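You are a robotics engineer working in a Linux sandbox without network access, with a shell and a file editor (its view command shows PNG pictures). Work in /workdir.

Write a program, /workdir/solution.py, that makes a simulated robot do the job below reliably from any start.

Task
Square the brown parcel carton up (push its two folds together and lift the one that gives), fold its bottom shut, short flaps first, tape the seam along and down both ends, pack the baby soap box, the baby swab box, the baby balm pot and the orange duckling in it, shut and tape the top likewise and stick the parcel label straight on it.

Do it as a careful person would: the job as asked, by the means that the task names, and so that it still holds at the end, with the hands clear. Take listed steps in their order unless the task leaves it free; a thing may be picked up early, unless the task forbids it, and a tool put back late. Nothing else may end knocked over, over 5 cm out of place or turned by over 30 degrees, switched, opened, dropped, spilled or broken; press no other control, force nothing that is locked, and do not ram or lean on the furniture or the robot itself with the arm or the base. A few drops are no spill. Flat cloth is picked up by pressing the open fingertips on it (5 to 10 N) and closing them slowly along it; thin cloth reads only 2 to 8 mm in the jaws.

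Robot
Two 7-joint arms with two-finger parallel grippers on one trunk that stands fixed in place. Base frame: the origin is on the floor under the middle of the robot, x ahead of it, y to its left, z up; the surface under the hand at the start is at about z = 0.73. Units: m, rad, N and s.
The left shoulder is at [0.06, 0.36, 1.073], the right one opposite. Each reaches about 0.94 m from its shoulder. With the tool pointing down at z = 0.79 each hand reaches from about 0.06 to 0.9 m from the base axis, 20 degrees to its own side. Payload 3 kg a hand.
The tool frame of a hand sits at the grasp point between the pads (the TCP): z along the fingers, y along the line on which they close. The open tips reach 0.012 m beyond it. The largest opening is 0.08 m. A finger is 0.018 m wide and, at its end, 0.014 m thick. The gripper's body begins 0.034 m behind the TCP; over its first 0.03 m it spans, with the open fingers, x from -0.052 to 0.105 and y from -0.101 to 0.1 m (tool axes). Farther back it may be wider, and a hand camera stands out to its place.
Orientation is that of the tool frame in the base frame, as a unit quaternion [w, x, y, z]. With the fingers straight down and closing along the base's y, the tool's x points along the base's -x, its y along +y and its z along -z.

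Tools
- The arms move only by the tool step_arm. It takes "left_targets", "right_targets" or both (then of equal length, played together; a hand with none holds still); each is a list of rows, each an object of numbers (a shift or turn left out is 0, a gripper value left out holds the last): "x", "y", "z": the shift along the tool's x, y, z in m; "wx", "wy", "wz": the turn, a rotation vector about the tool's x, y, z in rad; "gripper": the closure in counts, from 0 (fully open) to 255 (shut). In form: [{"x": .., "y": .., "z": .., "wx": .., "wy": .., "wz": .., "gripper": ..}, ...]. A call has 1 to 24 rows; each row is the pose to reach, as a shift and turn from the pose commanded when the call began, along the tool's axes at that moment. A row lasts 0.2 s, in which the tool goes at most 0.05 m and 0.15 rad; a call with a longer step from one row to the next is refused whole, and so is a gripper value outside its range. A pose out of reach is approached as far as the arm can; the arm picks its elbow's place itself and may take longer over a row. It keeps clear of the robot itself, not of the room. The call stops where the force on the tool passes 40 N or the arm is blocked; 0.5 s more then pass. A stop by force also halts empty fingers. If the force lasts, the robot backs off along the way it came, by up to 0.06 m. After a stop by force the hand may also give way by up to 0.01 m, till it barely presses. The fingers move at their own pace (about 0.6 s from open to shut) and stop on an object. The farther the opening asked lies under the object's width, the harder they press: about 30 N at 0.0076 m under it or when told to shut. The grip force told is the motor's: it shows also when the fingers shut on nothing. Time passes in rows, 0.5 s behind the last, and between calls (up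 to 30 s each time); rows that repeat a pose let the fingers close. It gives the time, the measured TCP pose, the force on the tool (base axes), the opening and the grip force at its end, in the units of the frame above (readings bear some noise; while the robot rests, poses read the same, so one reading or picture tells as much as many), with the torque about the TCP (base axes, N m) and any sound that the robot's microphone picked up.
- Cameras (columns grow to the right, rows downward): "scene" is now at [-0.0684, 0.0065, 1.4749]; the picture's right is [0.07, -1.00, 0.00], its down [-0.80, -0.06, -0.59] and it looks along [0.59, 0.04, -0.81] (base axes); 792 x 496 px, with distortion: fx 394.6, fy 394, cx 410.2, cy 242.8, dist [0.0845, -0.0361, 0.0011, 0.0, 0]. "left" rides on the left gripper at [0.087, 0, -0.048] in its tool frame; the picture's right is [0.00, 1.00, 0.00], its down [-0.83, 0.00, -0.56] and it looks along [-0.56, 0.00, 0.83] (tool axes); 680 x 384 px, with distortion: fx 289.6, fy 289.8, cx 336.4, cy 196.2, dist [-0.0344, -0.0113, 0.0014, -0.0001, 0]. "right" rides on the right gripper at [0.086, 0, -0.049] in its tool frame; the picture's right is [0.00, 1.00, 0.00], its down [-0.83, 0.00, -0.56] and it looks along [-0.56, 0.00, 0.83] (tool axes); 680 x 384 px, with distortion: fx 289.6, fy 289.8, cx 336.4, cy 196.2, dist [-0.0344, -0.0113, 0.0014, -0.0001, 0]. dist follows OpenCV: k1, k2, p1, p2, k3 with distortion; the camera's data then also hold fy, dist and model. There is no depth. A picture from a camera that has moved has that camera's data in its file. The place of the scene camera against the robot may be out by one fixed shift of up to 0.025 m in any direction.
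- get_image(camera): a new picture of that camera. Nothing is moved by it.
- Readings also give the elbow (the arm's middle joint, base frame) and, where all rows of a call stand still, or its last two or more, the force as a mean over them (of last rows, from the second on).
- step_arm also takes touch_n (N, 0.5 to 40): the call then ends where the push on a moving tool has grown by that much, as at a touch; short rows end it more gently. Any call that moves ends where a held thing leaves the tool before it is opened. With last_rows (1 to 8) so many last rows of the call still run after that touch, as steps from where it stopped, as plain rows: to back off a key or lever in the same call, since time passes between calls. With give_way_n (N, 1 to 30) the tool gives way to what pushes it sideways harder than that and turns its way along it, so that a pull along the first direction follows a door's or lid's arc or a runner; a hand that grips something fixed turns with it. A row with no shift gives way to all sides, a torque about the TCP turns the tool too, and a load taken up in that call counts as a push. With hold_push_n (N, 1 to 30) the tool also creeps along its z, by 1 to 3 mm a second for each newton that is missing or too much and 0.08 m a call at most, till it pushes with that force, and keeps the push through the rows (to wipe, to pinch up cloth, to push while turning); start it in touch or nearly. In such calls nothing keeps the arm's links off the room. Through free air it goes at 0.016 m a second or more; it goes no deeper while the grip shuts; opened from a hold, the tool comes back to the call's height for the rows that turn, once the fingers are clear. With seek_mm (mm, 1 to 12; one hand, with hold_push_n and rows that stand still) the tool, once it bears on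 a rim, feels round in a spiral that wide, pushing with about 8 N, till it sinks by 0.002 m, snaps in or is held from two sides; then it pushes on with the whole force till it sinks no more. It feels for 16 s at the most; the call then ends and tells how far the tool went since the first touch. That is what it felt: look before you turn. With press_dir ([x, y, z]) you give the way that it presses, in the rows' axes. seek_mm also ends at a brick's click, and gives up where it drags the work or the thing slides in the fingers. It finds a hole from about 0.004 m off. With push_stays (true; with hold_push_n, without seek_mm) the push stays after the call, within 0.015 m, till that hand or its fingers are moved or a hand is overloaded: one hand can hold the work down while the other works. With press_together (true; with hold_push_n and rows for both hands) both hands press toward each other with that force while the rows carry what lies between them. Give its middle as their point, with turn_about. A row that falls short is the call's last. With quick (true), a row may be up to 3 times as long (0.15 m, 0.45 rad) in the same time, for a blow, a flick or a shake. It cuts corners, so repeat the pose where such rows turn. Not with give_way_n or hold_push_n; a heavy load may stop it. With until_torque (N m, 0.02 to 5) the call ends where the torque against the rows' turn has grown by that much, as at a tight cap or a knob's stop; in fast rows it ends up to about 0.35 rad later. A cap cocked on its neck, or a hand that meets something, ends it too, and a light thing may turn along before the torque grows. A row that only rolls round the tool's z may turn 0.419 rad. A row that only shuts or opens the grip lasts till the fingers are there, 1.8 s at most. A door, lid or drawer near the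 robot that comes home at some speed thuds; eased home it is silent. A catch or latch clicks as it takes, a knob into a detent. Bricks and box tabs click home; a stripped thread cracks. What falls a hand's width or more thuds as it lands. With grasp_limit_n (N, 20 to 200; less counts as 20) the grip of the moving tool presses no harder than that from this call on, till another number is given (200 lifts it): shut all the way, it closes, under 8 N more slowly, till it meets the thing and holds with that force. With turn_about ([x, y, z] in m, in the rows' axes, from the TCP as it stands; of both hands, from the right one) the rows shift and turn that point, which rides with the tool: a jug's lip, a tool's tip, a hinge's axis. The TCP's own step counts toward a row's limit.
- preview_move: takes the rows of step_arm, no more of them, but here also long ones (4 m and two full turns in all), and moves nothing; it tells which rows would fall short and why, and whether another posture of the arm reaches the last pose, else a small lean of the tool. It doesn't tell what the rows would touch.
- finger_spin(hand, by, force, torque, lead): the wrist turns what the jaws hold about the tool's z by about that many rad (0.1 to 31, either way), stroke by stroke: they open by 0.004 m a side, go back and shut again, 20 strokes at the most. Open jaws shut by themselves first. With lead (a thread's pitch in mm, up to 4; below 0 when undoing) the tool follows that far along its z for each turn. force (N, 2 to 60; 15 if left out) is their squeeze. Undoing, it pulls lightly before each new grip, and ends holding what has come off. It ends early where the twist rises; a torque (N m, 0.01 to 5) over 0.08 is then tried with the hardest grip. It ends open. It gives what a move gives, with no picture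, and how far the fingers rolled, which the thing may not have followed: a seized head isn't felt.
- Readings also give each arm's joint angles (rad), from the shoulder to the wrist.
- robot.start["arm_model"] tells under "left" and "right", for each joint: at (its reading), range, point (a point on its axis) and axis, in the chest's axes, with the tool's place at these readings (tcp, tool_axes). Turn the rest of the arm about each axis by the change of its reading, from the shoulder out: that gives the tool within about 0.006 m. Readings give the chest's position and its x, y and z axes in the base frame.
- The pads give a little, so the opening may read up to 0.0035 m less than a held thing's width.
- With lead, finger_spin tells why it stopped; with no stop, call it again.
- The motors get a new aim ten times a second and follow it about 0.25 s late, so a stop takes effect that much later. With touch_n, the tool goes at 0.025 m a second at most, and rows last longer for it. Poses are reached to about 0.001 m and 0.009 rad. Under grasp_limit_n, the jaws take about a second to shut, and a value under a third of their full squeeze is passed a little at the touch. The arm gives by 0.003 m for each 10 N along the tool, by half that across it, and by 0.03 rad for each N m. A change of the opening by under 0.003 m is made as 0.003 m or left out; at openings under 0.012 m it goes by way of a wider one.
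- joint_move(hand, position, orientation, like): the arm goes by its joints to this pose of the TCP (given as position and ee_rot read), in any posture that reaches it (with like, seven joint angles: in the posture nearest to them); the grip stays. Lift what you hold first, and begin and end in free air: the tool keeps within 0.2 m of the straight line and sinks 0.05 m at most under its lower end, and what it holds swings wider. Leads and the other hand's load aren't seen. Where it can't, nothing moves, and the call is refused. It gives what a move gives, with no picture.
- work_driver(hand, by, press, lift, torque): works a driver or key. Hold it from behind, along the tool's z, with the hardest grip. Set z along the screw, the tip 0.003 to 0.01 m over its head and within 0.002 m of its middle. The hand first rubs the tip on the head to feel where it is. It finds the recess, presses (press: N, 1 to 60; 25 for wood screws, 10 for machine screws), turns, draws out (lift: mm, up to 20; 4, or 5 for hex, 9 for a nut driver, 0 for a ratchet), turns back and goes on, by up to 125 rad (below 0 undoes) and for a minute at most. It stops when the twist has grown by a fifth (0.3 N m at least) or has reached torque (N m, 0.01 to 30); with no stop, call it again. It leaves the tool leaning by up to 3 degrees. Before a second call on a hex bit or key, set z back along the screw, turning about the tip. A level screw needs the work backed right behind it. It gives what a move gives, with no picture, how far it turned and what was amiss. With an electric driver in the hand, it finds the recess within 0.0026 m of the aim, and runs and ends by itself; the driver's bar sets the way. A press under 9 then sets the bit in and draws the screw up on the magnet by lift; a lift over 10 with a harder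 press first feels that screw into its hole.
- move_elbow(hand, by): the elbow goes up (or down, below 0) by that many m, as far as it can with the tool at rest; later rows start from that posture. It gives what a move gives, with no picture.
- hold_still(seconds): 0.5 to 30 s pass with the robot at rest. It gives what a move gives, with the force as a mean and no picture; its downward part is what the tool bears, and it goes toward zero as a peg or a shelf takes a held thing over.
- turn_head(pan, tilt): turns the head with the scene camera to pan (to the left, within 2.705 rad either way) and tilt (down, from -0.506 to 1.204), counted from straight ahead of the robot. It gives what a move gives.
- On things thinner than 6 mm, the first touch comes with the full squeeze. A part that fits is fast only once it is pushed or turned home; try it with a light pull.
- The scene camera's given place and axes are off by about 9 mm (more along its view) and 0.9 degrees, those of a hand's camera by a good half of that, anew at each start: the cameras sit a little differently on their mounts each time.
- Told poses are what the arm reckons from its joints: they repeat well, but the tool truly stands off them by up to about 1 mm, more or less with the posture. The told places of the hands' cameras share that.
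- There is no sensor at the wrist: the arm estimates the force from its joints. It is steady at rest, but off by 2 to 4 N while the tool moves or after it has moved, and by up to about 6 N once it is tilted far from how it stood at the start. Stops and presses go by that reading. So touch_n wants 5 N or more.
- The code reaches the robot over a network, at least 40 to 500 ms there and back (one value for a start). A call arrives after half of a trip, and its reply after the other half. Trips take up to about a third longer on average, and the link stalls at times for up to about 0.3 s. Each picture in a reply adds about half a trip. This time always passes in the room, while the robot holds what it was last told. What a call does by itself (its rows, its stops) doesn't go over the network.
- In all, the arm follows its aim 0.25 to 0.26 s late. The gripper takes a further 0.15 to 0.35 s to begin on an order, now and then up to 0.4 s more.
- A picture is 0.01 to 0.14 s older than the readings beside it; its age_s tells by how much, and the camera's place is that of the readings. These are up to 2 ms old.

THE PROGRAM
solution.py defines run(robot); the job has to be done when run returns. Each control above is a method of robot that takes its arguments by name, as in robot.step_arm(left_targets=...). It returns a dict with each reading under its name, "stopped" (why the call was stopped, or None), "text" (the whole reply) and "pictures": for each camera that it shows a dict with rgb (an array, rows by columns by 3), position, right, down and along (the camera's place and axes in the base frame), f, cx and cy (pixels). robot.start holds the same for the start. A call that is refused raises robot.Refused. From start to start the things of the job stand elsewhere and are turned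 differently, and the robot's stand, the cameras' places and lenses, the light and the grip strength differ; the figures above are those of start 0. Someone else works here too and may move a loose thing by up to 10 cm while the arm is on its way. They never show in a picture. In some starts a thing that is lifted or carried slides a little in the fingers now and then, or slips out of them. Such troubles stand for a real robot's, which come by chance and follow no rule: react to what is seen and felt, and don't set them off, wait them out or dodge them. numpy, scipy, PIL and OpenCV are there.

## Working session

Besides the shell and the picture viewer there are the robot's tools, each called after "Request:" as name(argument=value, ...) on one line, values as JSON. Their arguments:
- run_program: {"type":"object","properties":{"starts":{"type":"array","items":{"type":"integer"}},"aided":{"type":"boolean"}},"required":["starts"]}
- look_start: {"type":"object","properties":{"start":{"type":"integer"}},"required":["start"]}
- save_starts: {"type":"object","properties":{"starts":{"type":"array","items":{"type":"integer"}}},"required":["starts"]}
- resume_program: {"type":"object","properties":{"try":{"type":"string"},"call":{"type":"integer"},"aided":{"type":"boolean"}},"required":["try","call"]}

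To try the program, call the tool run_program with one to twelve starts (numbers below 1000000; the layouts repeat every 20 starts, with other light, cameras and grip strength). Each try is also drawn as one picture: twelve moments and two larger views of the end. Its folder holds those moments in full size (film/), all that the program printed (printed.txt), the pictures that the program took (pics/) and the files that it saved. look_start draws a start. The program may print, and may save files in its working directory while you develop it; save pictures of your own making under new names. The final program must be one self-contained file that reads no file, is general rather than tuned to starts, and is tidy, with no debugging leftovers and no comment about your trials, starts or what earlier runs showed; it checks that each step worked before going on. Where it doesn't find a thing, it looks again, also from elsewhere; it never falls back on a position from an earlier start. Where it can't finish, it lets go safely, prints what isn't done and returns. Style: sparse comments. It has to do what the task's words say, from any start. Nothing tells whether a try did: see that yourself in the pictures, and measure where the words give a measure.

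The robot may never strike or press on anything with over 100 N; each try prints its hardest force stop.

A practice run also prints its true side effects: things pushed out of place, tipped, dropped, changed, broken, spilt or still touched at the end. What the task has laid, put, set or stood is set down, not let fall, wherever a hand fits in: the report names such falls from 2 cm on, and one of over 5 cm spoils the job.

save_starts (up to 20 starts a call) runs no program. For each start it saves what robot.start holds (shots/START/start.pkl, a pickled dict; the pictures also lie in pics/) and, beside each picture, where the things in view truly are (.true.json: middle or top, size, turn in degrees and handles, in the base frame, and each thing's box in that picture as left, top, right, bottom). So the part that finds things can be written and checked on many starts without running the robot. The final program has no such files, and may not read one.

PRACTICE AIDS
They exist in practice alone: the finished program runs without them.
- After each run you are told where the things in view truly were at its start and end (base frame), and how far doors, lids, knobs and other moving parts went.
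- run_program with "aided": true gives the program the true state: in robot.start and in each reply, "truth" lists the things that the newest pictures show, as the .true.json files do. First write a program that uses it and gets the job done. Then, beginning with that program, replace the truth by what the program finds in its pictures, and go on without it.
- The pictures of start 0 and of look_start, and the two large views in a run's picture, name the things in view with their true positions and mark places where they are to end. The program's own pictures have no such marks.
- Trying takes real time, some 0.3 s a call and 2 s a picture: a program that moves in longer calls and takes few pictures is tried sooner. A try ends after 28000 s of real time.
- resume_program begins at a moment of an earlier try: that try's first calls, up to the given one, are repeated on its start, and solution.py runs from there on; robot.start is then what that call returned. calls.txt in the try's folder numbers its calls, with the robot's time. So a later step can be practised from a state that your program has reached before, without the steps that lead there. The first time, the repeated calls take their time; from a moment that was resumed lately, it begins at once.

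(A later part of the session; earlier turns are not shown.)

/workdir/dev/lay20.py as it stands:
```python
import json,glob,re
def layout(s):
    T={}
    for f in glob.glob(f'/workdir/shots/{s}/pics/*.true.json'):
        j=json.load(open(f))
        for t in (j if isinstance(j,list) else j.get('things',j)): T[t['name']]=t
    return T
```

```bash
cd /workdir; sed -n 1,360p src/c_job.py
```

```text
def together(*steps):
    return {h: [step[h] for step in steps] for h in steps[0]}


def gun_grasp(roller, R):
    """The gun's x runs from the handle to the roller. The hand all but rests on the handle, so that the gun cannot sag."""
    return roller + R @ vec(-0.181, 0.033, 0), R @ down(0, -18)


def clamp(point, axis, half, pitch, roll=0.0):
    """Open fingertips on two opposite walls."""
    poses = {}
    for h, s in SIDE.items():
        n = s * rot(Z, axis) @ X
        up = rot(s * n, roll) @ Z
        R = frame(-n * cos(pitch) - up * sin(pitch), n * sin(pitch) - up * cos(pitch))
        poses[h] = point + n * (half + TIP * cos(pitch) + 0.009 * abs(sin(pitch))), R
    return poses


def hand_shape(pose, opening):
    fingers = [block((-0.009, 0, 0.009), (-opening / 2 - thick, opening / 2 + thick), (z,))
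               for thick, z in ((0.014, TIP), (0.02, -0.01), (0.026, -0.034))]
    body = block((-0.018, 0.018), np.linspace(-0.1, 0.1, 11), (-0.036, -0.06, -0.1, -0.15))
    rest = block((-0.052, 0.07, 0.1), (-0.016, 0.016), (-0.052, -0.085)), drum(0, 0, 0.044, (-0.12, -0.18, -0.25))
    return pose[0] + np.vstack([*fingers, body, *rest]) @ pose[1].T


def open_carton(place, yaw):
    return [(place, yaw, 0.16, 0.075, TABLE + 0.165, 0), (place, yaw, 0.105, 0.126, TABLE + 0.17, 0)]


def make_gifts():
    """Packed in two stacks. holds: the hand's turns against a gift, and its width there; base: what it is set down on."""
    duckling = (egg(vec(-0.0005, 0, 0.012), vec(0.026, 0.0196, 0.0145)), egg(vec(0.0125, 0, 0.034), 0.012),
                egg(vec(0.027, 0, 0.033), 0.004), egg(vec(-0.027, 0, 0.023), 0.005))
    return (Gift('baby soap box', [block((-0.04, 0.04), (-0.026, 0.026), (0, 0.032))], yellow, range(0, 180, 30),
                 holds={0: 0.052}, depth=0.002, inset=0.004, tilt=28, side=-1, across=0.028, base=0.004),
            Gift('baby swab box', [block((-0.037, 0.037), (-0.024, 0.024), (0, 0.042))], teal, range(0, 180, 30),
                 holds={90: 0.074}, spare={0: 0.048}, depth=0.002, inset=0.008, tilt=30, side=1, across=0.044, base=0.008),
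            Gift('baby balm pot', [drum(0, 0, 0.0255, (0, 0.04))], pale, (), rounding=0.025,
                 holds=dict.fromkeys(range(0, 180, 15), 0.051), depth=0.006, inset=0, tilt=24, side=-1, across=0.026, base=0.036),
            Gift('orange duckling', duckling, orange, range(0, 360, 45), rounding=0.019,
                 holds={0: 0.04}, depth=0.027, inset=0.001, tilt=25, side=1, across=0.04, base=0.05))


def grasps(gift, holds):
    """The ways in which the left hand can take the gift: the strain on the arm, the hand's shape, pose and width."""
    ways = []
    for (turn, width), half in itertools.product(holds.items(), (0, 180)):
        yaw = gift.yaw + turn + half
        pose = (gift.place + gift.inset * rot(Z, yaw) @ X + (TABLE + gift.foot(gift.pose) + gift.height - gift.depth) * Z,
                down(yaw, gift.tilt))
        _, reach, bend = posture('left', pose)
        strain = np.maximum(0, ((abs(wrist_roll('left', pose) + 45) - 140) / 20, (reach - 0.69) / 0.02, -bend / 0.3)).sum()
        ways.append((0.01 * strain, hand_shape(pose, min(0.08, width + 0.012)), pose, width))
    return ways


def best_grasp(ways, columns, shift=0.0):
    """The room round the hand, there and after the shift, less the strain; the pose; the width."""
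    return max(((min(clearance(np.vstack([shape, shape + shift]), columns), 0.015) - strain, pose, width)
                for strain, shape, pose, width in ways), key=lambda way: way[0])


class Job:
    """Each stage looks, and either finds its part done (True) or makes the next move toward that."""

    def __init__(self, robot):
        self.arms = Arms(robot)
        self.eyes = Eyes(self.arms)
        self.move, self.travel, self.find = self.arms.move, self.arms.travel, self.eyes.find
        self.flat, self.inverted, self.upright = Flat(), Box(0.1865), Box(0.1135)
        self.carton, self.gifts = self.flat, make_gifts()
        self.gun = Thing('tape gun', 'right', rigid(block((-0.293, -0.164), (0.0235, 0.0425), (0.0145, 0.0435)),
                                                    drum(-0.105, 0.06, 0.0357, (0.056, 0.0561))),
                         blue, (0.65, -0.55, 0), (0.03, 0.03, 10), 0.012, range(-180, 180, 10), [(0, 0.02, 0.3)])
        self.label = Thing('parcel label', 'left', rigid(block((-0.057, 0.057), (-0.038, 0.038), (0.075, 0.0751))),
                           white, (0.65, 0.2, 0), (0.02, 0.02, 30), 0.01, range(-80, 81, 20), [(-20, 0.08, 0.25)])
        self.armed, self.taken_from = False, None

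    def stages(self):
        closing = (('fold the %s shut', self.shut), ('tape the %s', self.seal))
        return [('look over the table', self.plan),
                ('lay the tape gun aside', lambda: self.lay_gun(self.gun_park)),
                ('square the carton up', self.square),
                *[(words % 'bottom', stage) for words, stage in closing],
                ('turn the carton over', self.turn_over),
                ('open the top', self.open_up),
                *[('pack the ' + gift.name, lambda gift=gift: self.pack(gift)) for gift in self.gifts],
                *[(words % 'top', stage) for words, stage in closing],
                ('stick the label on', self.stick),
                ('put the tape gun back', lambda: self.lay_gun(self.gun_home))]

    def let_go(self):
        """Set down whatever is held and lift the hands away."""
        self.arms.wait()
        if self.armed and self.arms.opening('right') > 0.015:
            with suppress(Setback):
                self.arms.rise(['right'], 0.98, speed=0.08)
                self.put_gun(self.gun_park)
        if self.taken_from and self.arms.opening('left') > 0.02:
            with suppress(Setback):
                self.set_down(self.taken_from)
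        self.armed, self.taken_from = False, None
        for hand in SIDE:
            if self.arms.now[hand + '_grip_force'] > 5 and self.arms.opening(hand) > 0.002:
                with suppress(Setback):
                    self.move({hand: at_height(self.arms.aim[hand], TABLE + TIP)}, speed=0.025, touch_n=6)
                self.arms.grip(hand, counts(self.arms.opening(hand) + 0.014))
        with suppress(Setback):
            self.arms.rise(SIDE, CLEAR, speed=0.1)
            self.arms.rest()

    def plan(self):
        """Find the things, and choose where to work: in reach of both arms, clear of the table's edge and the gifts."""
        views = self.eyes.survey()
        for thing in (self.flat, self.gun, self.label, *self.gifts):
            nearby = thing in self.gifts[1:]
            if nearby:
                thing.pose[:2] = self.gifts[0].pose[:2]
            pose, share = thing.match([v for v in views if v.camera == thing.hand], 0.2 if nearby else 0.3)
            if share > FOUND:
                thing.pose = pose
            else:
                self.find(thing)
        self.edge = 0.1 + border(views, vec(0.1, -0.15, TABLE), X, 0.35 * Y)
        end = -1.1 + border(views, vec(0.55, -1.1, TABLE), Y, 0.12 * X)
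        middle, size, yaw = cv2.minAreaRect(np.float32([gift.pose[:2] for gift in self.gifts]))
        self.board = vec(*middle, 0), yaw, size[0] / 2 + 0.052, size[1] / 2 + 0.052, TABLE + BOARD, 0
        for gift in self.gifts:
            gift.board = self.board

        def first_clear(places):
            return next((p for p in places if clearance(p[None], [self.board]) > 0.15), places[-1])

        self.spot = first_clear([vec(max(0.46, self.edge + 0.105), y, 0) for y in np.arange(-0.16, -0.32, -0.005)])
        self.tape_spot = first_clear([vec(0.06, -0.36, 0) + 0.455 * rot(Z, a) @ X for a in range(25, 5, -1)])
        self.flip_spot = vec(max(0.48, self.edge + 0.11), self.spot[1], 0)
        while clearance(self.flip_spot + block((-0.1, 0, 0.1), (0.1,), (0,)), [self.board]) < 0.1 and self.flip_spot[1] > -0.32:
            self.flip_spot[1] -= 0.01
        self.gun_home = self.gun.pose.copy()
        self.gun_park = vec(max(0.65, self.edge + 0.32), max(min(self.spot[1] - 0.5, self.gun_home[1]), end + 0.06), 0)
        return True

    # The tape gun

    def lay_gun(self, pose):
        gun = self.find(self.gun)
        if np.linalg.norm(gun.pose[:2] - pose[:2]) < 0.015 and abs(wrap(gun.yaw - pose[2])) < 6:
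            self.arms.rest()
            return True
        self.take_gun()
        self.put_gun(pose)

    def take_gun(self):
        gun = self.find(self.gun)
        grasp = gun_grasp(gun.place + (TABLE + 0.029) * Z, rot(Z, gun.yaw))
        self.travel({'right': shifted(grasp, 0.06 * Z)}, grip=70)
        self.eyes.confirm(gun, 'right', 'scene')
        self.move({'right': grasp}, speed=0.06)
        if abs(self.arms.grip('right', SHUT) - 0.022) > 0.004:
            raise Setback('the gun is not in the hand')
        self.armed = True
        self.move({'right': shifted(grasp, 0.1 * Z)}, speed=0.08)

    def put_gun(self, pose):
        grasp = gun_grasp(vec(pose[0], pose[1], TABLE + 0.029), rot(Z, pose[2]))
        self.move({'right': shifted(grasp, 0.08 * Z)}, speed=0.12, spin=25)
        self.move({'right': shifted(grasp, 0.002 * Z)}, speed=0.05)
        self.arms.grip('right', 70)
        self.gun.pose, self.armed = pose.copy(), False
        self.move({'right': shifted(grasp, 0.15 * Z)})

    # Squaring up

    def square(self):
        self.carton = self.find(self.carton)
        if self.carton is self.inverted:
            return True
        fold = vec(max(0.28, self.edge - 0.01), self.spot[1], 0)
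        if self.flat.pose[3] > 12:
            self.square_up(self.flat)
        elif abs(self.flat.yaw) > 4 or np.linalg.norm(self.flat.place - fold) > 0.015:
            self.fetch(self.flat, fold)
        else:
            self.break_open(self.flat)

    def fetch(self, flat, fold):
        """Slide the flat carton in front of the hands, fingertips on both rows of flaps."""

        def touch(point, yaw, lift=0.0):
            return {h: by_tips(point + rot(Z, yaw) @ vec(0, 0.105 * s, TABLE + 0.0045 + lift), down(yaw - 90 * s, -4))
                    for h, s in SIDE.items()}

        for along in (0.2, 0.15, 0.1, 0.05):
            start, end = flat.place + along * rot(Z, flat.yaw) @ X, fold + along * X
            if posture('left', touch(start, flat.yaw)['left'])[1] < 0.69:
                break
        self.travel(touch(start, flat.yaw, 0.03), height=1.0, grip=60)
        self.eyes.confirm(flat, *CAMERAS)
        self.move(touch(start, flat.yaw), speed=0.03)
        aside = vec(start[0], end[1], 0) * 0.3 + end * 0.7
        self.move(together(touch(aside, flat.yaw * 0.6), touch(end, 0)), speed=0.05, spin=15)
        flat.pose[:3] = fold
        self.move(touch(end, 0, 0.1))

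    def break_open(self, flat):
        """Push the two folds together and lift the far one. The near fingertip has to bear on the lower layer."""
        u, level = rot(Z, flat.yaw) @ X, TABLE + 0.0006

        def pinch(angle, gap, lift=0.0):
            lean, overlap = np.interp(angle, (25, 50), (3, 12)), np.interp(angle, (10, 40), (0, 0.012))
            near = flat.place - (0.009 + gap) * u + (level + 0.009 * sin(lean) + lift) * Z
            far = flat.place + (0.219 + 0.15 * cos(angle) + gap) * u
            far += (TABLE + 0.002 + 0.15 * (sin(angle) - sin(2)) - overlap + lift) * Z
            return {'left': by_tips(near, down(flat.yaw, -lean)), 'right': by_tips(far, down(flat.yaw, -2))}

        def span():
            return np.linalg.norm(self.arms.pose('left')[0] - self.arms.pose('right')[0])

        aside = dict(pinch(20, 0.025, 0.1), left=shifted(pinch(20, 0.025, 0.1)['left'], 0.2 * Y))
        self.travel(aside, grip=SHUT)
        self.move(pinch(2, 0.015, 0.03))
        self.eyes.confirm(flat, *CAMERAS)
        self.move(pinch(2, 0.015, 0.003), speed=0.03)
        if self.move({'left': pinch(2, 0.015, -0.004)['left']}, speed=0.005, touch_n=6):
            level += np.clip(self.arms.pose('left')[0][2] - pinch(2, 0.015)['left'][0][2] + 0.0008, -0.001, 0.0015)
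        self.move(together(pinch(2, 0.015, 0.0005), pinch(2, 0.002, 0.0005), pinch(2, 0)), speed=0.03)
        gap = 0.0
        with self.arms.clamping():
            for push in (24, 32, 35.5):
                gap -= (push - max(np.linalg.norm(self.arms.force(h)) for h in SIDE)) / 2400
                self.move(pinch(2, gap), speed=0.015)
            shut = span()
            self.move(together(pinch(7, gap), pinch(12, gap + 0.003), pinch(20, -0.009), pinch(30, -0.005)), speed=0.02)
            if span() > shut - 0.004:
                self.move(together(pinch(15, -0.005), pinch(2, -0.005)), speed=0.04)
                raise Setback('the folds do not give')
            self.move(together(*[pinch(a, -0.003) for a in (40, 50, 60)]), speed=0.04)
        self.move(together(pinch(50, 0), pinch(40, 0), pinch(30, 0), pinch(20, 0.005), pinch(20, 0.02),
                           pinch(20, 0.025, 0.1)), speed=0.06)
        self.move(aside)
        flat.pose[3] = 20

    def square_up(self, flat):
        """Lift the carton by a bottom flap and bend it well past square against the left hand."""
        u, n = rot(Z, flat.yaw).T[:2]
        R = rot(u, 45) @ down(flat.yaw + 180)
        edge = flat.place + (0.15 * cos(flat.pose[3]) + 0.05) * u - 0.1305 * n
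        under = edge + 0.021 * n + (TABLE + 0.018) * Z - 0.04 * R[:, 1] - TIP * R[:, 2]
        self.travel({'right': (under - 0.06 * n + 0.03 * Z, R)}, grip=OPEN)
        self.eyes.confirm(flat, 'right', 'scene')
        self.move({'right': [(under - 0.05 * n, R), (under, R)]}, speed=0.08)
        self.move({'right': (under - 0.014 * n + 0.02 * Z, R)}, speed=0.025, grip=128)
        self.move({'right': (under - 0.028 * n + 0.05 * Z, R)}, speed=0.025, grip=SHUT)
        self.check_pinch('right')
        self.move({'right': (under - 0.028 * n + 0.25 * Z, R)}, speed=0.1)
        crease = self.spot + vec(0.02, 0.105, TABLE + 0.328)

        def held(angle):
            return crease + 0.05 * rot(Z, -angle) @ X, down(180 - angle)

        post = crease + vec(-0.12, 0.0175, -0.068), down(-90, -45)
        self.travel({'left': shifted(post, 0.1 * Y)}, grip=SHUT)
        self.move({'right': held(15)}, speed=0.1, spin=20)
        self.check_pinch('right')
        self.move({'left': post}, speed=0.06)
        self.move({'right': [held(a) for a in range(20, 141, 10)]}, spin=25)
        self.arms.wait(8)
        self.move({'right': [held(a) for a in range(130, 79, -10)]}, spin=25)
        self.move({'left': shifted(post, vec(0, 0.15, 0.05))})
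        self.check_pinch('right')
        stand = self.spot + vec(0.076, 0.055, TABLE + 0.243), down(90)
        self.move({'right': [at_height(stand, crease[2]), shifted(stand, 0.02 * Z)]}, speed=0.1)
        self.move({'right': shifted(stand, 0.001 * Z)}, speed=0.02)
        self.arms.grip('right', 100)
        self.move({'right': at_height(stand, CLEAR)})
        self.carton, self.inverted.pose = self.inverted, vec(*self.spot[:2], 90, 90, 0, 0, 0, 0)

    def check_pinch(self, hand):
        if not 0.002 < self.arms.opening(hand) < 0.007:
            raise Setback('the flap is not in the fingers')

    # Flaps

    def shut(self):
        box = self.find(self.carton)
        if min(box.shorts) < (45 if min(box.longs) < 30 else 20):
            self.fold_shorts(box)
        elif min(box.longs) < 30:
            self.fold_longs(box)
        else:
            return True

    def fold_shorts(self, box):
        """Crease both short flaps inward at once, so that the pushes cancel."""

        def push(angle, up=0.0, out=0.0):
            poses = {}
            for h, s in SIDE.items():
                e = s * box.toward(Y)[0]
                R = frame(-Z * cos(22) - e * sin(22), box.toward(-X)[1])
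                touch = box.rim + e * (0.1065 - 0.048 * sin(angle) + 0.002 * cos(angle) + out)
                touch += Z * (-0.004 + 0.048 * cos(angle) + 0.002 * sin(angle) + up)
                poses[h] = by_tips(touch + 0.052 * R[:, 1] * np.sign(R[:, 1] @ e), R)
            return poses

        out = 0.012 + 0.07 * sin(max(0, -min(box.shorts)))
        self.travel(push(0, 0.03, out + 0.01), grip=OPEN)
        self.eyes.confirm(box, *CAMERAS)
        self.move(push(0, 0, out), speed=0.1)
        self.move(together(*[push(a) for a in (0, 15, 30, 45, 60, 75, 90, 100, 106)]), speed=0.04)
        self.arms.wait(2)
        self.move(together(push(90), push(60), push(40, 0.01), push(0, 0.09, 0.08)), speed=0.1)
        box.shorts[:] = 63

    def fold_longs(self, box):
        """The right hand keeps the short flaps down while the left rolls one long flap in and pushes the other."""
        u, n = box.toward(-Y)[0], box.toward(X)[1]
        near, far = box.bend(-n), box.bend(n)

        def hold(z, across=-0.006, tilt=12):
            return by_tips(box.rim + across * n + z * Z, down(bearing(n), tilt))

        def roll(angle, back=0.0):
            radial = n * sin(angle) + Z * cos(angle)
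            return (box.rim - 0.0765 * n - (0.096 + back) * u + 0.058 * radial,
                    frame(u * cos(8) - radial * sin(8), radial))

        def push(angle, out=0.0, back=0.0):
            tips = box.rim + n * (0.076 - 0.06 * sin(angle) + (0.016 + out) * cos(angle)) - (0.085 + back) * u
            tips += Z * (0.06 * cos(angle) + (0.006 + out) * sin(angle))
            return by_tips(tips, frame(u * cos(20) - Z * sin(20), Z))

        self.arms.rise(['left'], CLEAR)
        self.arms.fly('left', at_height(roll(near, 0.1), CLEAR), (-0.3, 0.5, 0.9, 2.3, 1.6, 0.9, 0.4))
        self.travel({'right': hold(0.09)}, grip=OPEN)
        self.eyes.confirm(box, *CAMERAS)
        self.move({'right': hold(-0.006)}, speed=0.05)
        self.move({'left': [roll(near, 0.1), roll(near, 0.03)]}, grip=150)
        self.move({'left': roll(near)}, speed=0.05)
        self.arms.grip('left', SHUT)
        self.check_pinch('left')
        self.move({'left': [roll(a) for a in np.linspace(near, 50, 10)[1:]]}, spin=17)
        self.move({'right': [hold(0.04, 0.008), hold(0.09, 0.015)]}, speed=0.1)
        self.move({'left': [roll(a) for a in (55, 60, 65, 70)]}, spin=17)
        self.move({'right': [hold(0.06, -0.036, 0), hold(0.018, -0.036, 0)]}, speed=0.07)
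        self.arms.grip('left', 225)
        self.move({'left': roll(70, 0.04)}, speed=0.05)
        self.move({'right': hold(-0.005, -0.033, 0)}, speed=0.025)
        self.move({'left': [roll(70, 0.06), shifted(roll(70, 0.06), 0.05 * Z), shifted(push(far, 0.015, 0.06), 0.03 * Z),
                            push(far, 0.015, 0.04), push(far, 0.012)]}, grip=SHUT)
        self.move({'left': [push(a) for a in np.linspace(far, 90, 12)]}, speed=0.04)
        self.move({'right': hold(0.1, -0.05, 0), 'left': push(40, 0.015)}, speed=0.08)
        self.move({'left': [push(40, 0.015, 0.08), shifted(push(40, 0.015, 0.12), 0.12 * Z)]})
        box.pose[4:] = 87, 87, 48, 48
```

```bash
cd /workdir; sed -n 361,700p src/c_job.py; cat src/d_run.py
```

```text
    def open_up(self):
        """Bend the flaps outward, so that a hand fits in, and set the carton across the robot."""
        box = self.find(self.upright)
        spot = self.pack_spot()
        if max(box.longs) > -25 and abs(wrap(box.yaw, 0, 180)) < 45:
            self.spread(box, ends=False)
        elif abs(wrap(box.yaw + 90, 0, 180)) > 6 or np.linalg.norm(box.place - spot) > 0.02:
            self.lead(box, spot)
        elif max(box.shorts) > -25:
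            self.spread(box, ends=True)
        else:
            return True

    def spread(self, box, ends):
        half, hinge = (0.1065, box.rim - 0.004 * Z) if ends else (0.0765, box.rim)

        def push(angle, up=0.0, inward=0.0):
            poses = {}
            for h, s in SIDE.items():
                n = s * box.toward(Y)[0 if ends else 1]
                R = frame(-n * sin(30) - Z * cos(30), n)
                off = 0.002 + inward
                touch = hinge + n * (half + 0.058 * sin(angle) - off * cos(angle))
                poses[h] = by_tips(touch + Z * (0.058 * cos(angle) + off * sin(angle) + up) - 0.009 * R[:, 0], R)
            return poses

        self.travel(push(0, 0.05, 0.016), grip=SHUT)
        self.eyes.confirm(box, *CAMERAS)
        self.move(together(push(0, 0, 0.016), push(10, 0, 0.006), *[push(a) for a in (25, 40, 55, 70, 82)]), speed=0.05)
        self.arms.wait(2)
        self.move(together(push(55), push(35, 0, 0.005), push(20, 0.08)), speed=0.1)
        (box.shorts if ends else box.longs)[:] = -42

    # Turning the carton

    def lead(self, box, spot):
        """Lead the open carton by a short flap till it lies across the robot."""
        yaw0 = wrap(box.yaw, -45, 180)
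        bend = box.bend(rot(Z, yaw0) @ X)

        def pinch(f, back=0.0):
            Q = rot(Z, yaw0 + (-90 - yaw0) * f)
            flap = Q @ rot(Y, -bend)
            hinge = box.rim + (spot - box.place) * f + Q @ vec(0.1065, 0, -0.004)
            return hinge + (0.056 + back) * flap @ Z, flap @ down(90)

        self.travel({'right': pinch(0, 0.04)}, grip=110)
        self.eyes.confirm(box, 'right', 'scene')
        self.move({'right': pinch(0)}, speed=0.08)
        self.arms.grip('right', SHUT)
        self.check_pinch('right')
        self.move({'right': [pinch(f, 0.001) for f in np.linspace(0, 1, 10)]}, speed=0.05, spin=20)
        self.arms.grip('right', 110)
        self.move({'right': pinch(1, 0.08)})
        box.pose[:3] = *spot[:2], box.yaw - 90 - yaw0

    def bring(self, box, yaw, spot, squeeze):
        """True if the shut carton stands there; else one move toward that."""
        way = spot - box.place
        u, n = box.toward(way)
        if abs(wrap(box.yaw - yaw, 0, 180)) > 4 or way @ n > 0.012:
            self.turn(box, yaw, spot, squeeze)
        elif way @ u > 0.01:
            self.nudge(box, u, way @ u)
        else:
            return True

    def turn(self, box, yaw, spot, squeeze):
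        """Slide and turn the carton between the hands, held by its long walls."""
        axis0, axis1 = wrap(box.yaw + 90, 130, 180), wrap(yaw + 90, 130, 180)

        def hands(f, gap, lift=0.0):
            return clamp(box.rim + (spot - box.place) * f + (lift - 0.022) * Z, axis0 + (axis1 - axis0) * f, 0.0785 + gap, 72)

        self.travel(hands(0, 0.025, 0.04), height=box.rim[2] + 0.08, grip=OPEN)
        self.eyes.confirm(box, *CAMERAS)
        self.move(hands(0, 0.012), speed=0.1)
        with self.arms.clamping():
            self.move(hands(0, -squeeze), speed=0.025)
            self.move(together(*[hands(f, -squeeze) for f in np.linspace(0.1, 1, 10)]), speed=0.05, spin=18)
        self.move(together(hands(1, 0.02), hands(1, 0.03, 0.08)), speed=0.1)
        box.pose[:3] = *spot[:2], box.yaw + axis1 - axis0

    def nudge(self, box, u, way):
        """Push the carton along its length."""
        hand = 'left' if u[0] > 0 else 'right'

        def push(x, lift=0.0):
            return clamp(box.rim + x * u + (lift - 0.022) * Z, bearing(-SIDE[hand] * u), 0.109, 80)[hand]

        self.arms.rest('right' if hand == 'left' else 'left')
        self.travel({hand: push(-0.02, 0.04)}, grip=OPEN)
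        self.eyes.confirm(box, hand, 'scene')
        self.move({hand: [push(-0.012), push(way)]}, speed=0.04)
        self.move({hand: [push(way - 0.015), push(way - 0.02, 0.08)]}, speed=0.1)
        box.pose[:2] += way * u[:2]

    def turn_over(self):
        box = self.find(self.carton)
        if box is self.upright:
            return True
        if self.bring(box, 0, self.flip_spot, 0.004):
            self.flip(box)

    def flip(self, box):
        """Clamp the long walls and roll the carton over onto its taped bottom."""
        start, axis = box.place + (TABLE + 0.102) * Z, wrap(box.yaw + 90, 90, 180)
        air, end = self.flip_spot + (TABLE + 0.19) * Z, self.flip_spot + (TABLE + 0.0875) * Z
        squeeze = 0.0785 - 0.0065
        above = clamp(box.place + 1.06 * Z, axis, 0.14, 12)
        self.arms.rise(SIDE, 1.06)
        self.arms.fly('left', above['left'], (0.3, 0.2, 0.2, 2.4, 2.1, 1.3, -2.9))
        self.arms.fly('right', above['right'], (-0.3, 0.1, 0, 2.5, 1.2, 1.6, -2.9))
        self.move(clamp(start + 0.08 * Z, axis, 0.11, 12), grip=OPEN)
        self.eyes.confirm(box, *CAMERAS)
        self.move(clamp(start, axis, 0.092, 12))
        with self.arms.clamping(lowest=end[2]):
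            self.move(clamp(start, axis, squeeze, 12), speed=0.015)
            self.move(together(clamp(start + 0.03 * Z, axis, squeeze, 12), clamp(air, 90, squeeze, 12)), speed=0.07)
            self.move(together(*[clamp(air, 90, squeeze, 12 - 24 * a / 180, a) for a in range(15, 181, 15)]), spin=28)
            self.move(clamp(end + 0.015 * Z, 90, squeeze, -12, 180), speed=0.08)
            self.move(clamp(end, 90, squeeze, -12, 180), speed=0.015)
        self.move(together(clamp(end + 0.002 * Z, 90, 0.1, -12, 180), clamp(end + 0.12 * Z, 90, 0.13, -12, 180),
                           clamp(end + 0.28 * Z, 90, 0.2, -12, 180)), speed=0.12)
        self.carton, self.upright.pose = self.upright, vec(*self.flip_spot[:2], 0, 90, 0, 0, 0, 0)
        self.arms.rest()

    # Tape

    def seal(self):
        box = self.find(self.carton)
        seam = box.rim + block(np.linspace(-0.1, 0.1, 21), (-0.008, 0.008), (0.002,)) @ rot(Z, box.yaw).T
        if min(box.longs) > 75 and box.shows(tape_brown, seam) > 0.7:
            return True
        if self.bring(box, azimuth('right', self.tape_spot) + 5, self.tape_spot, 0.002):
            self.take_gun()
            self.tape(box)
            self.put_gun(self.gun_park)

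    def tape(self, box):
        """Up the far end, along the seam and down the near end, the left hand holding the flaps."""
        u = box.toward(X)[0]
        n, top = np.cross(Z, u), box.rim + 0.002 * Z

        def hold(z):
            return by_tips(top - 0.085 * u + z * Z, rot(u, -4) @ down(bearing(u)))

        def side_hold(z):
            return by_tips(top + 0.062 * n + (z + 0.005) * Z, frame(-n * sin(30) - Z * cos(30), n))

        def gun(x, z, lean, aside=0.0):
            handle = Z * cos(lean) - u * sin(lean)
            return gun_grasp(top + x * u + z * Z - aside * n, np.column_stack([-handle, np.cross(n, handle), -n]))

        self.travel({'left': hold(0.07)}, grip=50)
        self.eyes.confirm(box, 'left', 'scene')
        self.move({'left': hold(-0.008)}, speed=0.04)
        self.move({'right': [gun(0.05, 0.02, 0, 0.25), gun(0.15, 0.02, -5, 0.1), gun(0.14, -0.02, -10)]}, speed=0.15, spin=28)
        self.move({'right': gun(0.13, -0.048, -18)}, speed=0.08)
        free = self.arms.force('right')
        self.move({'right': gun(0.108, -0.048, -18)}, speed=0.025)
        self.move({'right': [gun(*w) for w in ((0.108, -0.006, -18), (0.110, 0.004, -15), (0.109, 0.011, -10),
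                                               (0.104, 0.013, 5), (0.096, 0.013, 14), (0.08, 0.013, 14))]},
                  speed=0.025, spin=25)
        self.move({'left': hold(0.02)}, speed=0.04)
        self.move({'left': [shifted(hold(0.07), 0.1 * n), side_hold(0.06), side_hold(0.008)]}, grip=OPEN)
        self.move({'left': side_hold(-0.008)}, speed=0.025)
        for x in (0.05, 0, -0.05, -0.1):
            top += np.clip(0.00035 * (self.arms.force('right')[2] - free[2] - 8), -0.003, 0.003) * Z
            self.move({'right': gun(x, 0.012, 15)}, speed=0.03)
        self.move({'right': [gun(*w) for w in ((-0.108, 0.011, 18), (-0.114, 0.010, 20), (-0.120, 0.008, 25),
                                               (-0.131, 0.001, 35), (-0.132, -0.018, 55))]}, speed=0.02, spin=17)
        self.move({'right': [gun(*w) for w in ((-0.122, -0.018, 55), (-0.119, -0.028, 55), (-0.118, -0.054, 55))]}, speed=0.02)
        self.move({'right': [gun(*w) for w in ((-0.13, -0.054, 55), (-0.145, -0.05, 45), (-0.155, -0.04, 30),
                                               (-0.16, 0, 15), (-0.17, 0.04, 10))]}, speed=0.02, spin=17)
        self.move({'left': side_hold(0.02)}, speed=0.03)
        self.move({'left': shifted(side_hold(0.15), 0.15 * n)})
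        self.move({'right': gun(-0.05, 0.06, 10, 0.25)}, speed=0.15)
        box.pose[4:] = 90

    # Packing

    def obstacles(self, gift, place, yaw, but=None):
        """The feeder, the label, the open carton and the gifts that still wait, this one or another left out."""
        label = self.label
        waiting = [other for other in self.gifts[self.gifts.index(gift):] if other is not (but or gift)]
        return [(label.place + 0.026 * rot(Z, label.yaw) @ X, label.yaw, 0.06, 0.06, TABLE + 0.075, 0),
                (label.place, label.yaw, 0.057, 0.038, TABLE + 0.075, 0),
                *open_carton(place, yaw), *[other.column() for other in waiting]]

    def pack_spot(self):
        """Where the open carton leaves the most room to take the gifts."""
        ways = {gift: grasps(gift, gift.holds) for gift in self.gifts}
        spots = [p for p in block(np.arange(max(0.41, self.edge + 0.09), 0.53, 0.02), np.arange(-0.16, -0.3, -0.02), (0,))
                 if np.hypot(p[0] - 0.06, p[1] - 0.36) < 0.725 and np.hypot(p[0] - 0.06, p[1] + 0.36) > 0.39]
        return max(spots, key=lambda p: sum(best_grasp(ways[g], self.obstacles(g, p, 90))[0] for g in self.gifts)
                   + 0.3 * min(0, clearance(p + block((-0.08, 0, 0.08), (0.11,), (0,)), [self.board]) - 0.01)
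                   - 0.01 * np.linalg.norm(p - self.spot))

    def inside(self, gift):
        box = self.upright
        view = self.eyes.look('left', box.place + (TABLE + 0.04) * Z, -45, 0.0, 0.32)
        room = view.silhouette(placed(box.pose, [block((-0.1, 0.1), (-0.07, 0.07), (0.03, 0.1))]))[0]
        size = view.silhouette(gift.model(box.pose[:3]))[0].sum()
        return np.sum(view.evidence(gift.colour)[room > 0] > 0) > 0.25 * size

    def pack(self, gift):
        if gift.lifted and self.inside(gift):
            return True
        box = self.find(self.upright)
        self.find(gift)
        for other in self.gifts[self.gifts.index(gift) + 1:]:
            pose, share = other.match(gift.views, 0.12)
            other.pose = pose if share > FOUND else other.pose
        room, grasp, width = best_grasp(grasps(gift, gift.holds), self.obstacles(gift, box.place, box.yaw))
        if room < 0.0005 and self.make_room(gift, box, room):
            return False
        self.take(gift, grasp, width)
        gift.lifted = True
        n = box.toward(X)[1] * gift.side
        place = (box.place + (gift.across - gift.inset) * n + (TABLE + gift.base + gift.height - gift.depth) * Z,
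                 down(bearing(-n), gift.tilt))
        inner = shifted(place, -0.008 * n)
        self.arms.carry('left', at_height(inner, 0.97), 0.98, speed=0.15)
        self.eyes.confirm(box, 'left', 'scene')
        self.move({'left': [at_height(inner, 0.87), shifted(place, 0.035 * Z), shifted(place, 0.012 * Z)]}, speed=0.05)
        self.release(place)
        self.move({'left': [at_height(inner, 0.87), at_height(inner, 0.97)]}, speed=0.08)

    def make_room(self, gift, box, room):
        """Shift the gift or another one on the board, so that the fingers fit round it. False if nothing helps."""
        plans = []
        for one in self.gifts[self.gifts.index(gift):]:
            pose, ways = one.pose, grasps(one, {**one.holds, **one.spare})
            columns = self.obstacles(gift, box.place, box.yaw, but=one)
            for far, angle in itertools.product((0.015, 0.03, 0.06), range(0, 360, 30)):
                shift = far * rot(Z, angle) @ X
                one.pose = pose + shift
                around = block(np.linspace(-1, 1, 7) * one.length, np.linspace(-1, 1, 7) * one.width, (0,)) @ rot(Z, one.yaw).T
                if clearance(one.place + around, columns) > 0.003 and clearance(one.place[None], [self.board]) < -0.018:
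                    free, *grasp = best_grasp(ways, columns, shift)
                    gain = best_grasp(grasps(gift, gift.holds), self.obstacles(gift, box.place, box.yaw))[0]
                    plans.append((min(free, gain) - 0.02 * far, one, shift, *grasp))
            one.pose = pose
        gain, one, shift, grasp, width = max(plans, key=lambda plan: plan[0], default=[room] * 5)
        if gain > room + 0.002:
            self.take(one, grasp, width)
            self.set_down(shifted(self.taken_from, shift), 0.05)
            one.pose = one.pose + shift
            return True

    def take(self, gift, grasp, width):
        self.travel({'left': shifted(grasp, 0.045 * Z)}, height=1.0, grip=counts(width + 0.012))
        before = gift.place
        pose, share = gift.match([self.eyes.snap('left')], 0.04)
        gift.pose = pose if share > FOUND else gift.pose
        if share < FOUND or np.linalg.norm(gift.place - before) > 0.006:
            raise Setback('the %s has been moved' % gift.name)
        grasp = shifted(grasp, gift.place - before)
        self.move({'left': shifted(grasp, 0.04 * Z)}, speed=0.03)
        if self.move({'left': grasp}, speed=0.025, touch_n=10):
            raise Setback('the fingers met something at the ' + gift.name)
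        if abs(self.arms.grip('left', SHUT, limit=20) - width) > 0.006:
            raise Setback('the %s is not in the hand' % gift.name)
        self.taken_from = grasp

    def set_down(self, pose, lift=0.22):
        self.arms.carry('left', shifted(pose, 0.025 * Z), pose[0][2] + lift, speed=0.08)
        self.release(pose)

    def release(self, pose):
        self.move({'left': shifted(pose, 0.0015 * Z)}, speed=0.02, touch_n=12)
        self.arms.grip('left', counts(self.arms.opening('left') + 0.012))
        self.taken_from = None
        self.move({'left': shifted(pose, 0.03 * Z)}, speed=0.05)

    # The label

    def stick(self):
        box = self.find(self.upright)
        u, n = box.toward(X)[0], box.toward(Y)[1]
        middle = box.rim + 0.002 * Z + 0.03 * n
        if box.shows(white, middle + block(np.linspace(-0.06, 0.06, 13), np.linspace(-0.04, 0.04, 9), (0,)) @ (u, n, Z)) > 0.35:
            return True
        if self.bring(box, -15, vec(self.flip_spot[0], max(self.spot[1], self.gun_home[1] + 0.25), 0), 0.004):
            self.lay_label(middle, u)

    def lay_label(self, middle, u):
        """Peel the label off the feeder, lay its far end on, press that down, let go and dab the rest on."""
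        label = self.find(self.label)
        ahead = rot(Z, label.yaw) @ X

        def pinch(point, way, pitch):
            return point, frame(way * cos(pitch) - Z * sin(pitch), np.cross(Z, way)) @ rot(Y, 30)

        def lay(x, z, pitch=57):
            return pinch(middle + x * u + z * Z, u, pitch)

        def press(x, z, across=0.0):
            return by_tips(middle + x * u + across * np.cross(Z, u) + (z + 0.0015) * Z, down(bearing(u) + 180, -12))

        grasp = pinch(label.place - 0.049 * ahead + (TABLE + 0.079) * Z, ahead, 45)
        self.arms.rise(['left'], 1.0)
        self.arms.fly('left', at_height(shifted(grasp, -0.045 * ahead), 1.0), (1.2, 0.2, -0.9, 2.3, -1.5, 0.6, 0.3))
        self.move({'left': shifted(grasp, -0.045 * ahead)}, grip=150)
        self.eyes.confirm(label, 'left', 'scene')
        self.move({'left': grasp}, speed=0.05)
        for rise, value in ((0.005, 200), (0.012, 225), (0.017, SHUT)):
            with suppress(Slip):
                self.move({'left': shifted(grasp, rise * (Z + 0.4 * ahead))}, speed=0.01)
            self.arms.grip('left', value)
        self.move({'left': shifted(grasp, 0.085 * (Z - ahead))}, speed=0.03)
        self.arms.carry('left', lay(-0.005, 0.11, 45), 1.0)
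        self.eyes.confirm(self.upright, 'left', 'scene')
        self.move({'left': [lay(-0.005, 0.08, 45), lay(-0.012, 0.07, 45), lay(-0.025, 0.05, 48), lay(-0.035, 0.035, 52),
                            lay(-0.042, 0.022)]}, speed=0.025)
        self.travel({'right': press(0.1, 0.06, -0.22)}, height=0.98, grip=counts(0.03))
        self.move({'right': press(0.075, 0.04)}, speed=0.1)
        self.move({'right': [press(0.045, 0.01), press(0.045, -0.003)]}, speed=0.04)
        self.arms.grip('left', 200)
        self.move({'left': [lay(-0.055, 0.024), lay(-0.09, 0.04), lay(-0.11, 0.07)]}, speed=0.02)
        self.move({'left': shifted(lay(-0.11, 0.07), 0.25 * Y)})
        self.arms.rest('left')
        self.move({'right': [press(x, z) for x in np.linspace(0.045, -0.075, 8) for z in (0.006, -0.003, 0.006)]}, speed=0.03)
        self.arms.rest('right')


def carry_out(job, what, stage):
    setbacks = 0
    for _ in range(12):
        try:
            if stage():
                return True
        except Exception as setback:
            print('While trying to %s: %s' % (what, setback))
            setbacks += 1
            job.let_go()
            if setbacks == PATIENCE:
                break
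    return False


def run(robot):
    job = Job(robot)
    stages = job.stages()
    for k, (what, stage) in enumerate(stages):
        if not carry_out(job, what, stage):
            print('Not done:', '; '.join(what for what, _ in stages[k:]))
            return
    print('The parcel is packed, taped and labelled.')
```

```bash
cd /workdir; cat src/shadow.py; cat dev/dry.py
```

```text
# ---------------- development shim ----------------
import json, pickle, base64, traceback, sys, inspect
np.set_printoptions(precision=3, suppress=True, linewidth=200)
_run = run


def _truth(r):
    return {t['name'].replace('brown parcel carton', 'c'): {k: v for k, v in t.items() if k in ('centre', 'yaw', 'tilt', 'now', 'top')} for t in r.get('truth', []) or []}


def _box_pose(T):
    c = T['c']; ang = next((T[k]['now'] if k != 'c back wall' else 180 - T[k]['now'] for k in ('c left wall', 'c right wall', 'c back wall') if k in T), 89)
    up = c['centre'][2] < 0.82; Q = rot(Z, c['yaw']); u, n = Q[:, 0], Q[:, 1]
    ctr = vec(*c['centre']) + 0.0765 * (cos(ang) * u + sin(ang) * n * (-1 if up else 1)); e = 'top' if up else 'bottom'
    g = lambda s: T.get('c %s %s flap' % (s, e), {}).get('now', np.nan)
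    return vec(ctr[0], ctr[1], c['yaw'], 180 - ang if up else ang, g('left'), g('right'), *((g('back'), g('front')) if up else (g('front'), g('back'))))


def _true_pose(thing, T):
    try:
        if isinstance(thing, Box):
            t = _box_pose(T)
            return t if abs(wrap(t[2] - thing.yaw)) < 90 else vec(*t[:2], t[2] + 180, *t[[3, 5, 4, 7, 6]])
        if isinstance(thing, Flat):
            c = T['c']; return vec(*(vec(*c['centre']) - 0.105 * rot(Z, c['yaw']) @ X)[:2], c['yaw'], T['c left wall']['now'] if 'c left wall' in T else 180 - T['c back wall']['now'])
        if thing.name == 'tape gun':
            t = T['blue tape gun']; return vec(*(vec(*t['centre']) + rot(Z, t['yaw']) @ vec(0.141, -0.05, 0))[:2], t['yaw'])
        t = T[thing.name]
        if thing.name == 'parcel label': return vec(*t['centre'][:2], t['yaw'] + 90)
        return vec(*t['centre'][:2], t['yaw'] if 'pot' not in thing.name else thing.yaw)
    except KeyError:
        return None


def _err(thing, T):
    t = _true_pose(thing, T); s = '%s %.3f %.3f %s' % (thing.name.split()[-2 if 'box' in thing.name else -1], *thing.pose[:2], ' '.join('%.0f' % a for a in thing.pose[2:3 if isinstance(thing, Gift) else None]))
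    if t is None: return s
    e = thing.pose - t; e[:2] *= 1e3; e[2] = wrap(e[2], 0, 180)
    tilt = T.get(thing.name, T.get('c', {}) if thing.name == 'carton' else {}).get('tilt', 0)
    return s + ' err ' + ' '.join('%.0f' % a for a in e) + (' tilt %d' % tilt if tilt not in (0, 90) else '')


def run(robot):
    S = dict(n=BASE, T={}, tag='', fresh={})
    if 'left_position' not in robot.start: robot.start = robot.hold_still(seconds=0.5); S['n'] += 1
    log = open('log.jsonl', 'a'); full = open('full.txt', 'a')

    def say(*a, loud=False):
        print(*a, file=full, flush=True)
        if loud: print(*a)

    def where():
        fs = [f for f in traceback.extract_stack() if f.name in dir(Job) or f.name in dir(Eyes)]
        return '>'.join('%s:%d' % (f.name, f.lineno) for f in fs[-3:])

    for m in ('step_arm', 'joint_move', 'hold_still', 'get_image', 'turn_head', 'move_elbow'):
        def w(f, m):
            def g(**k):
                S['n'] += 1
                r = f(**k); T = _truth(r); S['T'].update(T); S['fresh'].update(T)
                d = dict(n=S['n'], m=m, at=where(), T=T, t=r.get('time_s'), stopped=r.get('stopped'),
                         text=[l for l in r.get('text', '').split('\n') if l.startswith('heard') or 'leant' in l or 'reach' in l])
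                if m == 'get_image':
                    p = r['pictures'][k['camera']]; d.update(cam=k['camera'], pos=[float(x) for x in p['position']], tag=S['tag'])
                    r0 = job.arms.now
                else: r0 = r
                d['tool'] = {h: [r0[h + '_position'], r0[h + '_ee_rot'], r0[h + '_joint angles'], r0[h + '_opening'], r0[h + '_wrist_force']] for h in SIDE}
                print(json.dumps(d), file=log, flush=True)
                if any('thud' in l or 'leant' in l for l in d['text']): say('  !', S['n'], d['at'], d['text'], loud=True)
                return r
            return g
        setattr(robot, m, w(getattr(robot, m), m))

    things = lambda: dict(flat=job.flat, inverted=job.inverted, upright=job.upright, gun=job.gun, label=job.label, **{g.name: g for g in job.gifts})

    def state():
        return dict(poses={k: t.pose.copy() for k, t in things().items()}, carton=next(k for k, t in things().items() if t is job.carton), errors=job.eyes.errors,
                    attrs={k: v for k, v in job.__dict__.items() if isinstance(v, (np.ndarray, float, bool, int, set, list, dict)) or k == 'board'})

    find, confirm = Eyes.find, Eyes.confirm

    def find2(self, *forms):
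        n = S['n']; S['fresh'] = {}; S['tag'] = [next(k for k, t in things().items() if t is forms[0]), forms[0].pose.tolist()]
        t = find(self, *forms)
        if S['n'] > n: say('  %d find %s share %.2f' % (S['n'], _err(t, S['fresh']), fit(t.model, t.pose, t.spread * 0.01, t.views, t.colour, 0.003)[1]))
        return t

    def confirm2(self, thing, *cameras):
        S['fresh'] = {}; S['tag'] = [next(k for k, t in things().items() if t is thing), thing.pose.tolist()]
        try: return confirm(self, thing, *cameras)
        finally: say('  %d confirm %s' % (S['n'], _err(thing, S['fresh'])))

    Eyes.find, Eyes.confirm = find2, confirm2
    job = Job(robot)
    if STATE:
        st = pickle.loads(base64.b64decode(STATE))
        for k, t in things().items(): t.pose = st['poses'][k]
        job.carton = things()[st['carton']]; job.eyes.errors = st['errors']; job.__dict__.update(st['attrs'])
        job.board = (*job.board, 0)[:6]
        for g in job.gifts: g.pose, g.board = g.pose[:3], job.board
    let_go = job.let_go; setbacks = [0]

    def let_go2():
        say('    at', S['n'], ' '.join('%s:%d' % (f.name, f.lineno) for f in traceback.extract_tb(sys.exc_info()[2])[1:]), loud=True)
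        setbacks[0] += 1
        if setbacks[0] > MAXSET: job.eyes.snap('scene'); job.eyes.snap('left'); job.eyes.snap('right'); raise KeyboardInterrupt
        let_go()
    job.let_go = let_go2
    stages = job.stages()
    try:
        for k, (what, stage) in list(enumerate(stages))[FIRST:LAST + 1]:
            def step():
                pickle.dump(state(), open('state_%d_%d.pkl' % (k, S['n']), 'wb'))
                say('== %d %s call %d t=%.0f' % (k, what, S['n'], job.arms.now['time_s']))
                return stage()
            if not carry_out(job, what, step):
                print('Not done:', what, 'call', S['n']); return
            if k == 0:
                for t in things().values():
                    if not isinstance(t, Box): say('  survey', _err(t, S['T']))
                say('  plan', {k: np.round(getattr(job, k), 3).tolist() for k in 'edge spot tape_spot flip_spot gun_home gun_park'.split()})
        print('done', LAST, 'call', S['n'], 't=%.0f' % job.arms.now['time_s'])
    except KeyboardInterrupt:
        pass
"""dry run of the job on the layouts: reach, joint margins, gaps between the arms.  dry.py LAYOUTS [function names]"""
import sys,traceback,numpy as np
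sys.path.insert(0,'/workdir/dev')
K={}; exec(open('/workdir/dev/kin.py').read().split("if __name__")[0],K)
for f in ('a_core','b_see','c_job'): exec(compile(open('/workdir/src/%s.py'%f).read(),f,'exec'))
exec(open('/workdir/dev/lay20.py').read()); from coll import gaps
EDGE=[.236,.236,.386,.236,.336,.236,.336,.286,.286,.236,.386,.236,.286,.236,.336,.336,.286,.336,.236,.286]
END={0:-.77,1:-.97,2:-.97,10:-.97,12:-.87,17:-.77,19:-.87,5:-.87}
REL={'baby soap box':(-0.043,-0.056,84),'baby swab box':(0.046,0.051,94),'baby balm pot':(0.045,-0.056,0),'orange duckling':(-0.043,0.052,-70)}
ONLY=sys.argv[2:]; import os; MOVE=eval(os.environ.get('MOVE','None'))
class Mock:
    class Refused(Exception): pass
    def __init__(s):
        s.q={h:K['ARM'][h].at.copy() for h in SIDE}; s.P={h:K['ARM'][h].fk(s.q[h])[:2] for h in SIDE}; s.op=dict(left=.08,right=.08); s.start=s.reply(); s.W={}
    def reply(s):
        r=dict(text='',stopped=None,time_s=0)
        for h in SIDE:
            x,y,z,w=Rotation.from_matrix(s.P[h][1]).as_quat()
            r.update({h+'_position':list(s.P[h][0]),h+'_ee_rot':[w,x,y,z],h+'_joint angles':list(s.q[h]),h+'_opening':s.op[h],h+'_wrist_force':[0,0,0],h+'_grip_force':0})
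        return r
    def where(s):
        fs=[f for f in traceback.extract_stack() if f.name in dir(Job)]; return fs[-1].name,fs[-1].lineno,[f.name for f in fs]
    def bad(s,key,v,*info):
        k=(s.stage,s.at[0])+key
        if v>s.W.get(k,(0,))[0]: s.W[k]=(v,s.at[1])+info
    def go(s,h,p,R,q,it):
        q,e,m,P=K['ARM'][h].ik(p,R,q,it); s.q[h]=q; s.P[h]=(p,R); d=np.linalg.norm(P[5]-P[1]); pp=p.round(2).tolist()
        if e>0.002: s.bad((h[0],'err'),round(e,3),pp,q.round(1).tolist())
        elif m<0.1: s.bad((h[0],'lim'),round(0.1-m,2)+.001,pp,q.round(1).tolist())
        if d>0.712: s.bad((h[0],'far'),round(d,3),pp)
    def gap(s):
        G=gaps(K['ARM'],s.q['left'],s.q['right'])[0]
        if G[0]<0.035: s.bad(('gap',),round(0.035-G[0],3),G)
    def hit(s):
        J=s.J; l=J.label; C={}
        if s.stage==0: return
        if s.at[0]!='lay_label': C['feeder']=J.obstacles(J.gifts[3],9*X,0)[:2]
        if s.stage<7: C['gifts']=[g.column() for g in J.gifts]
        if s.poster: C['poster']=[(vec(*s.poster['centre'][:2],0),s.poster['yaw'],0.18,0.025,1.0,0)]
        if not J.armed and 'gun' not in s.at[0]: C['gun']=[(J.gun.place+rot(Z,J.gun.yaw)@vec(-.141,.05,0),J.gun.yaw,.155,.065,TABLE+.06,0)]
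        for h in SIDE:
            pts=hand_shape(s.P[h],0.08 if s.at[0] in('flip','turn','nudge','fold_shorts') else 0.03)
            for k,c in C.items():
                d=clearance(pts,c)
                if d<0.012: s.bad((h[0],k),round(0.012-d,3),s.P[h][0].round(2).tolist())
    def step_arm(s,left_targets=None,right_targets=None,**k):
        P0=dict(s.P); s.at=s.where(); n=len(left_targets or right_targets); fast=ONLY and not set(ONLY)&set(s.at[2])
        for i in sorted({*range(1,n,2),n-1}):
            for h,rows in (('left',left_targets),('right',right_targets)):
                if not rows: continue
                p,R=P0[h]; r=rows[i]; g=lambda *k:vec(*[r.get(c,0) for c in k]); pose=p+R@g('x','y','z'),R@Rotation.from_rotvec(g('wx','wy','wz')).as_matrix()
                if fast: s.P[h]=pose
                else: s.go(h,*pose,s.q[h],10)
            if not fast: s.gap(); s.hit()
        return s.reply()
    def joint_move(s,hand,position,orientation,like):
        s.at=s.where(); w,x,y,z=orientation; pose=vec(*position),Rotation.from_quat([x,y,z,w]).as_matrix()
        if ONLY and not set(ONLY)&set(s.at[2]): s.P[hand]=pose; s.q[hand]=K['ARM'][hand].ik(*pose,vec(*like),12)[0]
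        else: s.go(hand,*pose,vec(*like),50); s.gap()
        return s.reply()
    def hold_still(s,seconds): return s.reply()
def test(n):
    global border
    T=layout(n); R=Mock(); J=Job(R); E=J.eyes
    k=next(k for k in REL if k in T); by=T[k]['yaw']-REL[k][2]; bc=vec(*T[k]['centre'])-rot(Z,by)@vec(*REL[k][:2],0)
    for g in J.gifts: a,b,c=REL[g.name]; g.true=vec(*(bc+rot(Z,by)@vec(a,b,0))[:2],by+c)
    l=T['parcel label']; J.label.true=vec(*l['centre'][:2],l['yaw']+90)
    c=T.get('brown parcel carton') or dict(centre=[EDGE[n]+.17,bc[1]-.33,0],yaw=10); J.flat.true=vec(*(vec(*c['centre'])-0.105*rot(Z,c['yaw'])@X)[:2],c['yaw'],2)
    g=T.get('blue tape gun') or dict(centre=[EDGE[n]+.22,c['centre'][1]-.32,0],yaw=0); J.gun.true=vec(*(vec(*g['centre'])+rot(Z,g['yaw'])@vec(.141,-.05,0))[:2],g['yaw'])
    for t in (J.flat,J.gun,J.label,*J.gifts): t.match=lambda v,r,t=t:(t.true.copy(),1)
    E.survey=lambda:[]; E.snap=lambda c:None; E.confirm=lambda *a:None; J.check_pinch=lambda h:None
    border=lambda v,start,way,along:(EDGE[n]-0.1 if way[0] else END.get(n,-.87)+1.1)
    def find(*f):
        for v in f[0].vantages: E.look(f[0].hand,f[0].middle(),*v)
        return f[0]
    J.find=E.find=find; J.arms.force=lambda h:vec(24,0,0); R.stage=0; W=[0.022]; J.arms.grip=lambda h,v,limit=200:0.022
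    done=[0]; take=J.take
    def take2(g,grasp,w):
        J.arms.grip=lambda h,v,limit=200:w; g.true=g.pose.copy(); take(g,grasp,w); J.arms.grip=lambda h,v,limit=200:0.022
    J.take=take2; mr=J.make_room
    def mr2(g,b,room):
        P=[x.pose.copy() for x in J.gifts]; r=mr(g,b,room); print('   make_room',g.name,round(room,4),r,[(x.name,(x.pose-p).round(3)) for x,p in zip(J.gifts,P) if abs(x.pose-p).max()>0])
        for x in J.gifts: x.true=x.pose.copy()
        return r
    J.make_room=mr2; R.J=J; R.poster=T.get('parcel leaflet')
    if MOVE: J.gifts[MOVE[0]].true[:2]+=MOVE[1:]
    for name in ('tape','lay_label'):
        def w(f):
            def g(*a): f(*a); done[0]=1
            return g
        setattr(J,name,w(getattr(J,name)))
    J.inverted.shows=J.upright.shows=lambda *a:done[0]
    if hasattr(J,'inside'): J.inside=lambda g:True
    for k,(what,stage) in enumerate(J.stages()):
        R.stage=k; done[0]=0; W[0]=0
        for _ in range(8):
            if stage(): break
        else: print('stuck',what)
        if 'open the' in what: ps=J.upright.place
    print('LAYOUT',n,'edge',J.edge,*['%s %s'%(k,np.round(getattr(J,k)[:2],3)) for k in ('spot','tape_spot','flip_spot')],'pack',ps[:2].round(3))
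    for k,v in R.W.items():
      if not(k[-1]=='gap' and v[0]<0.036): print('    ',*k,*v)
    sys.stdout.flush()
if __name__=='__main__':
    for n in eval(sys.argv[1]): test(n)
```

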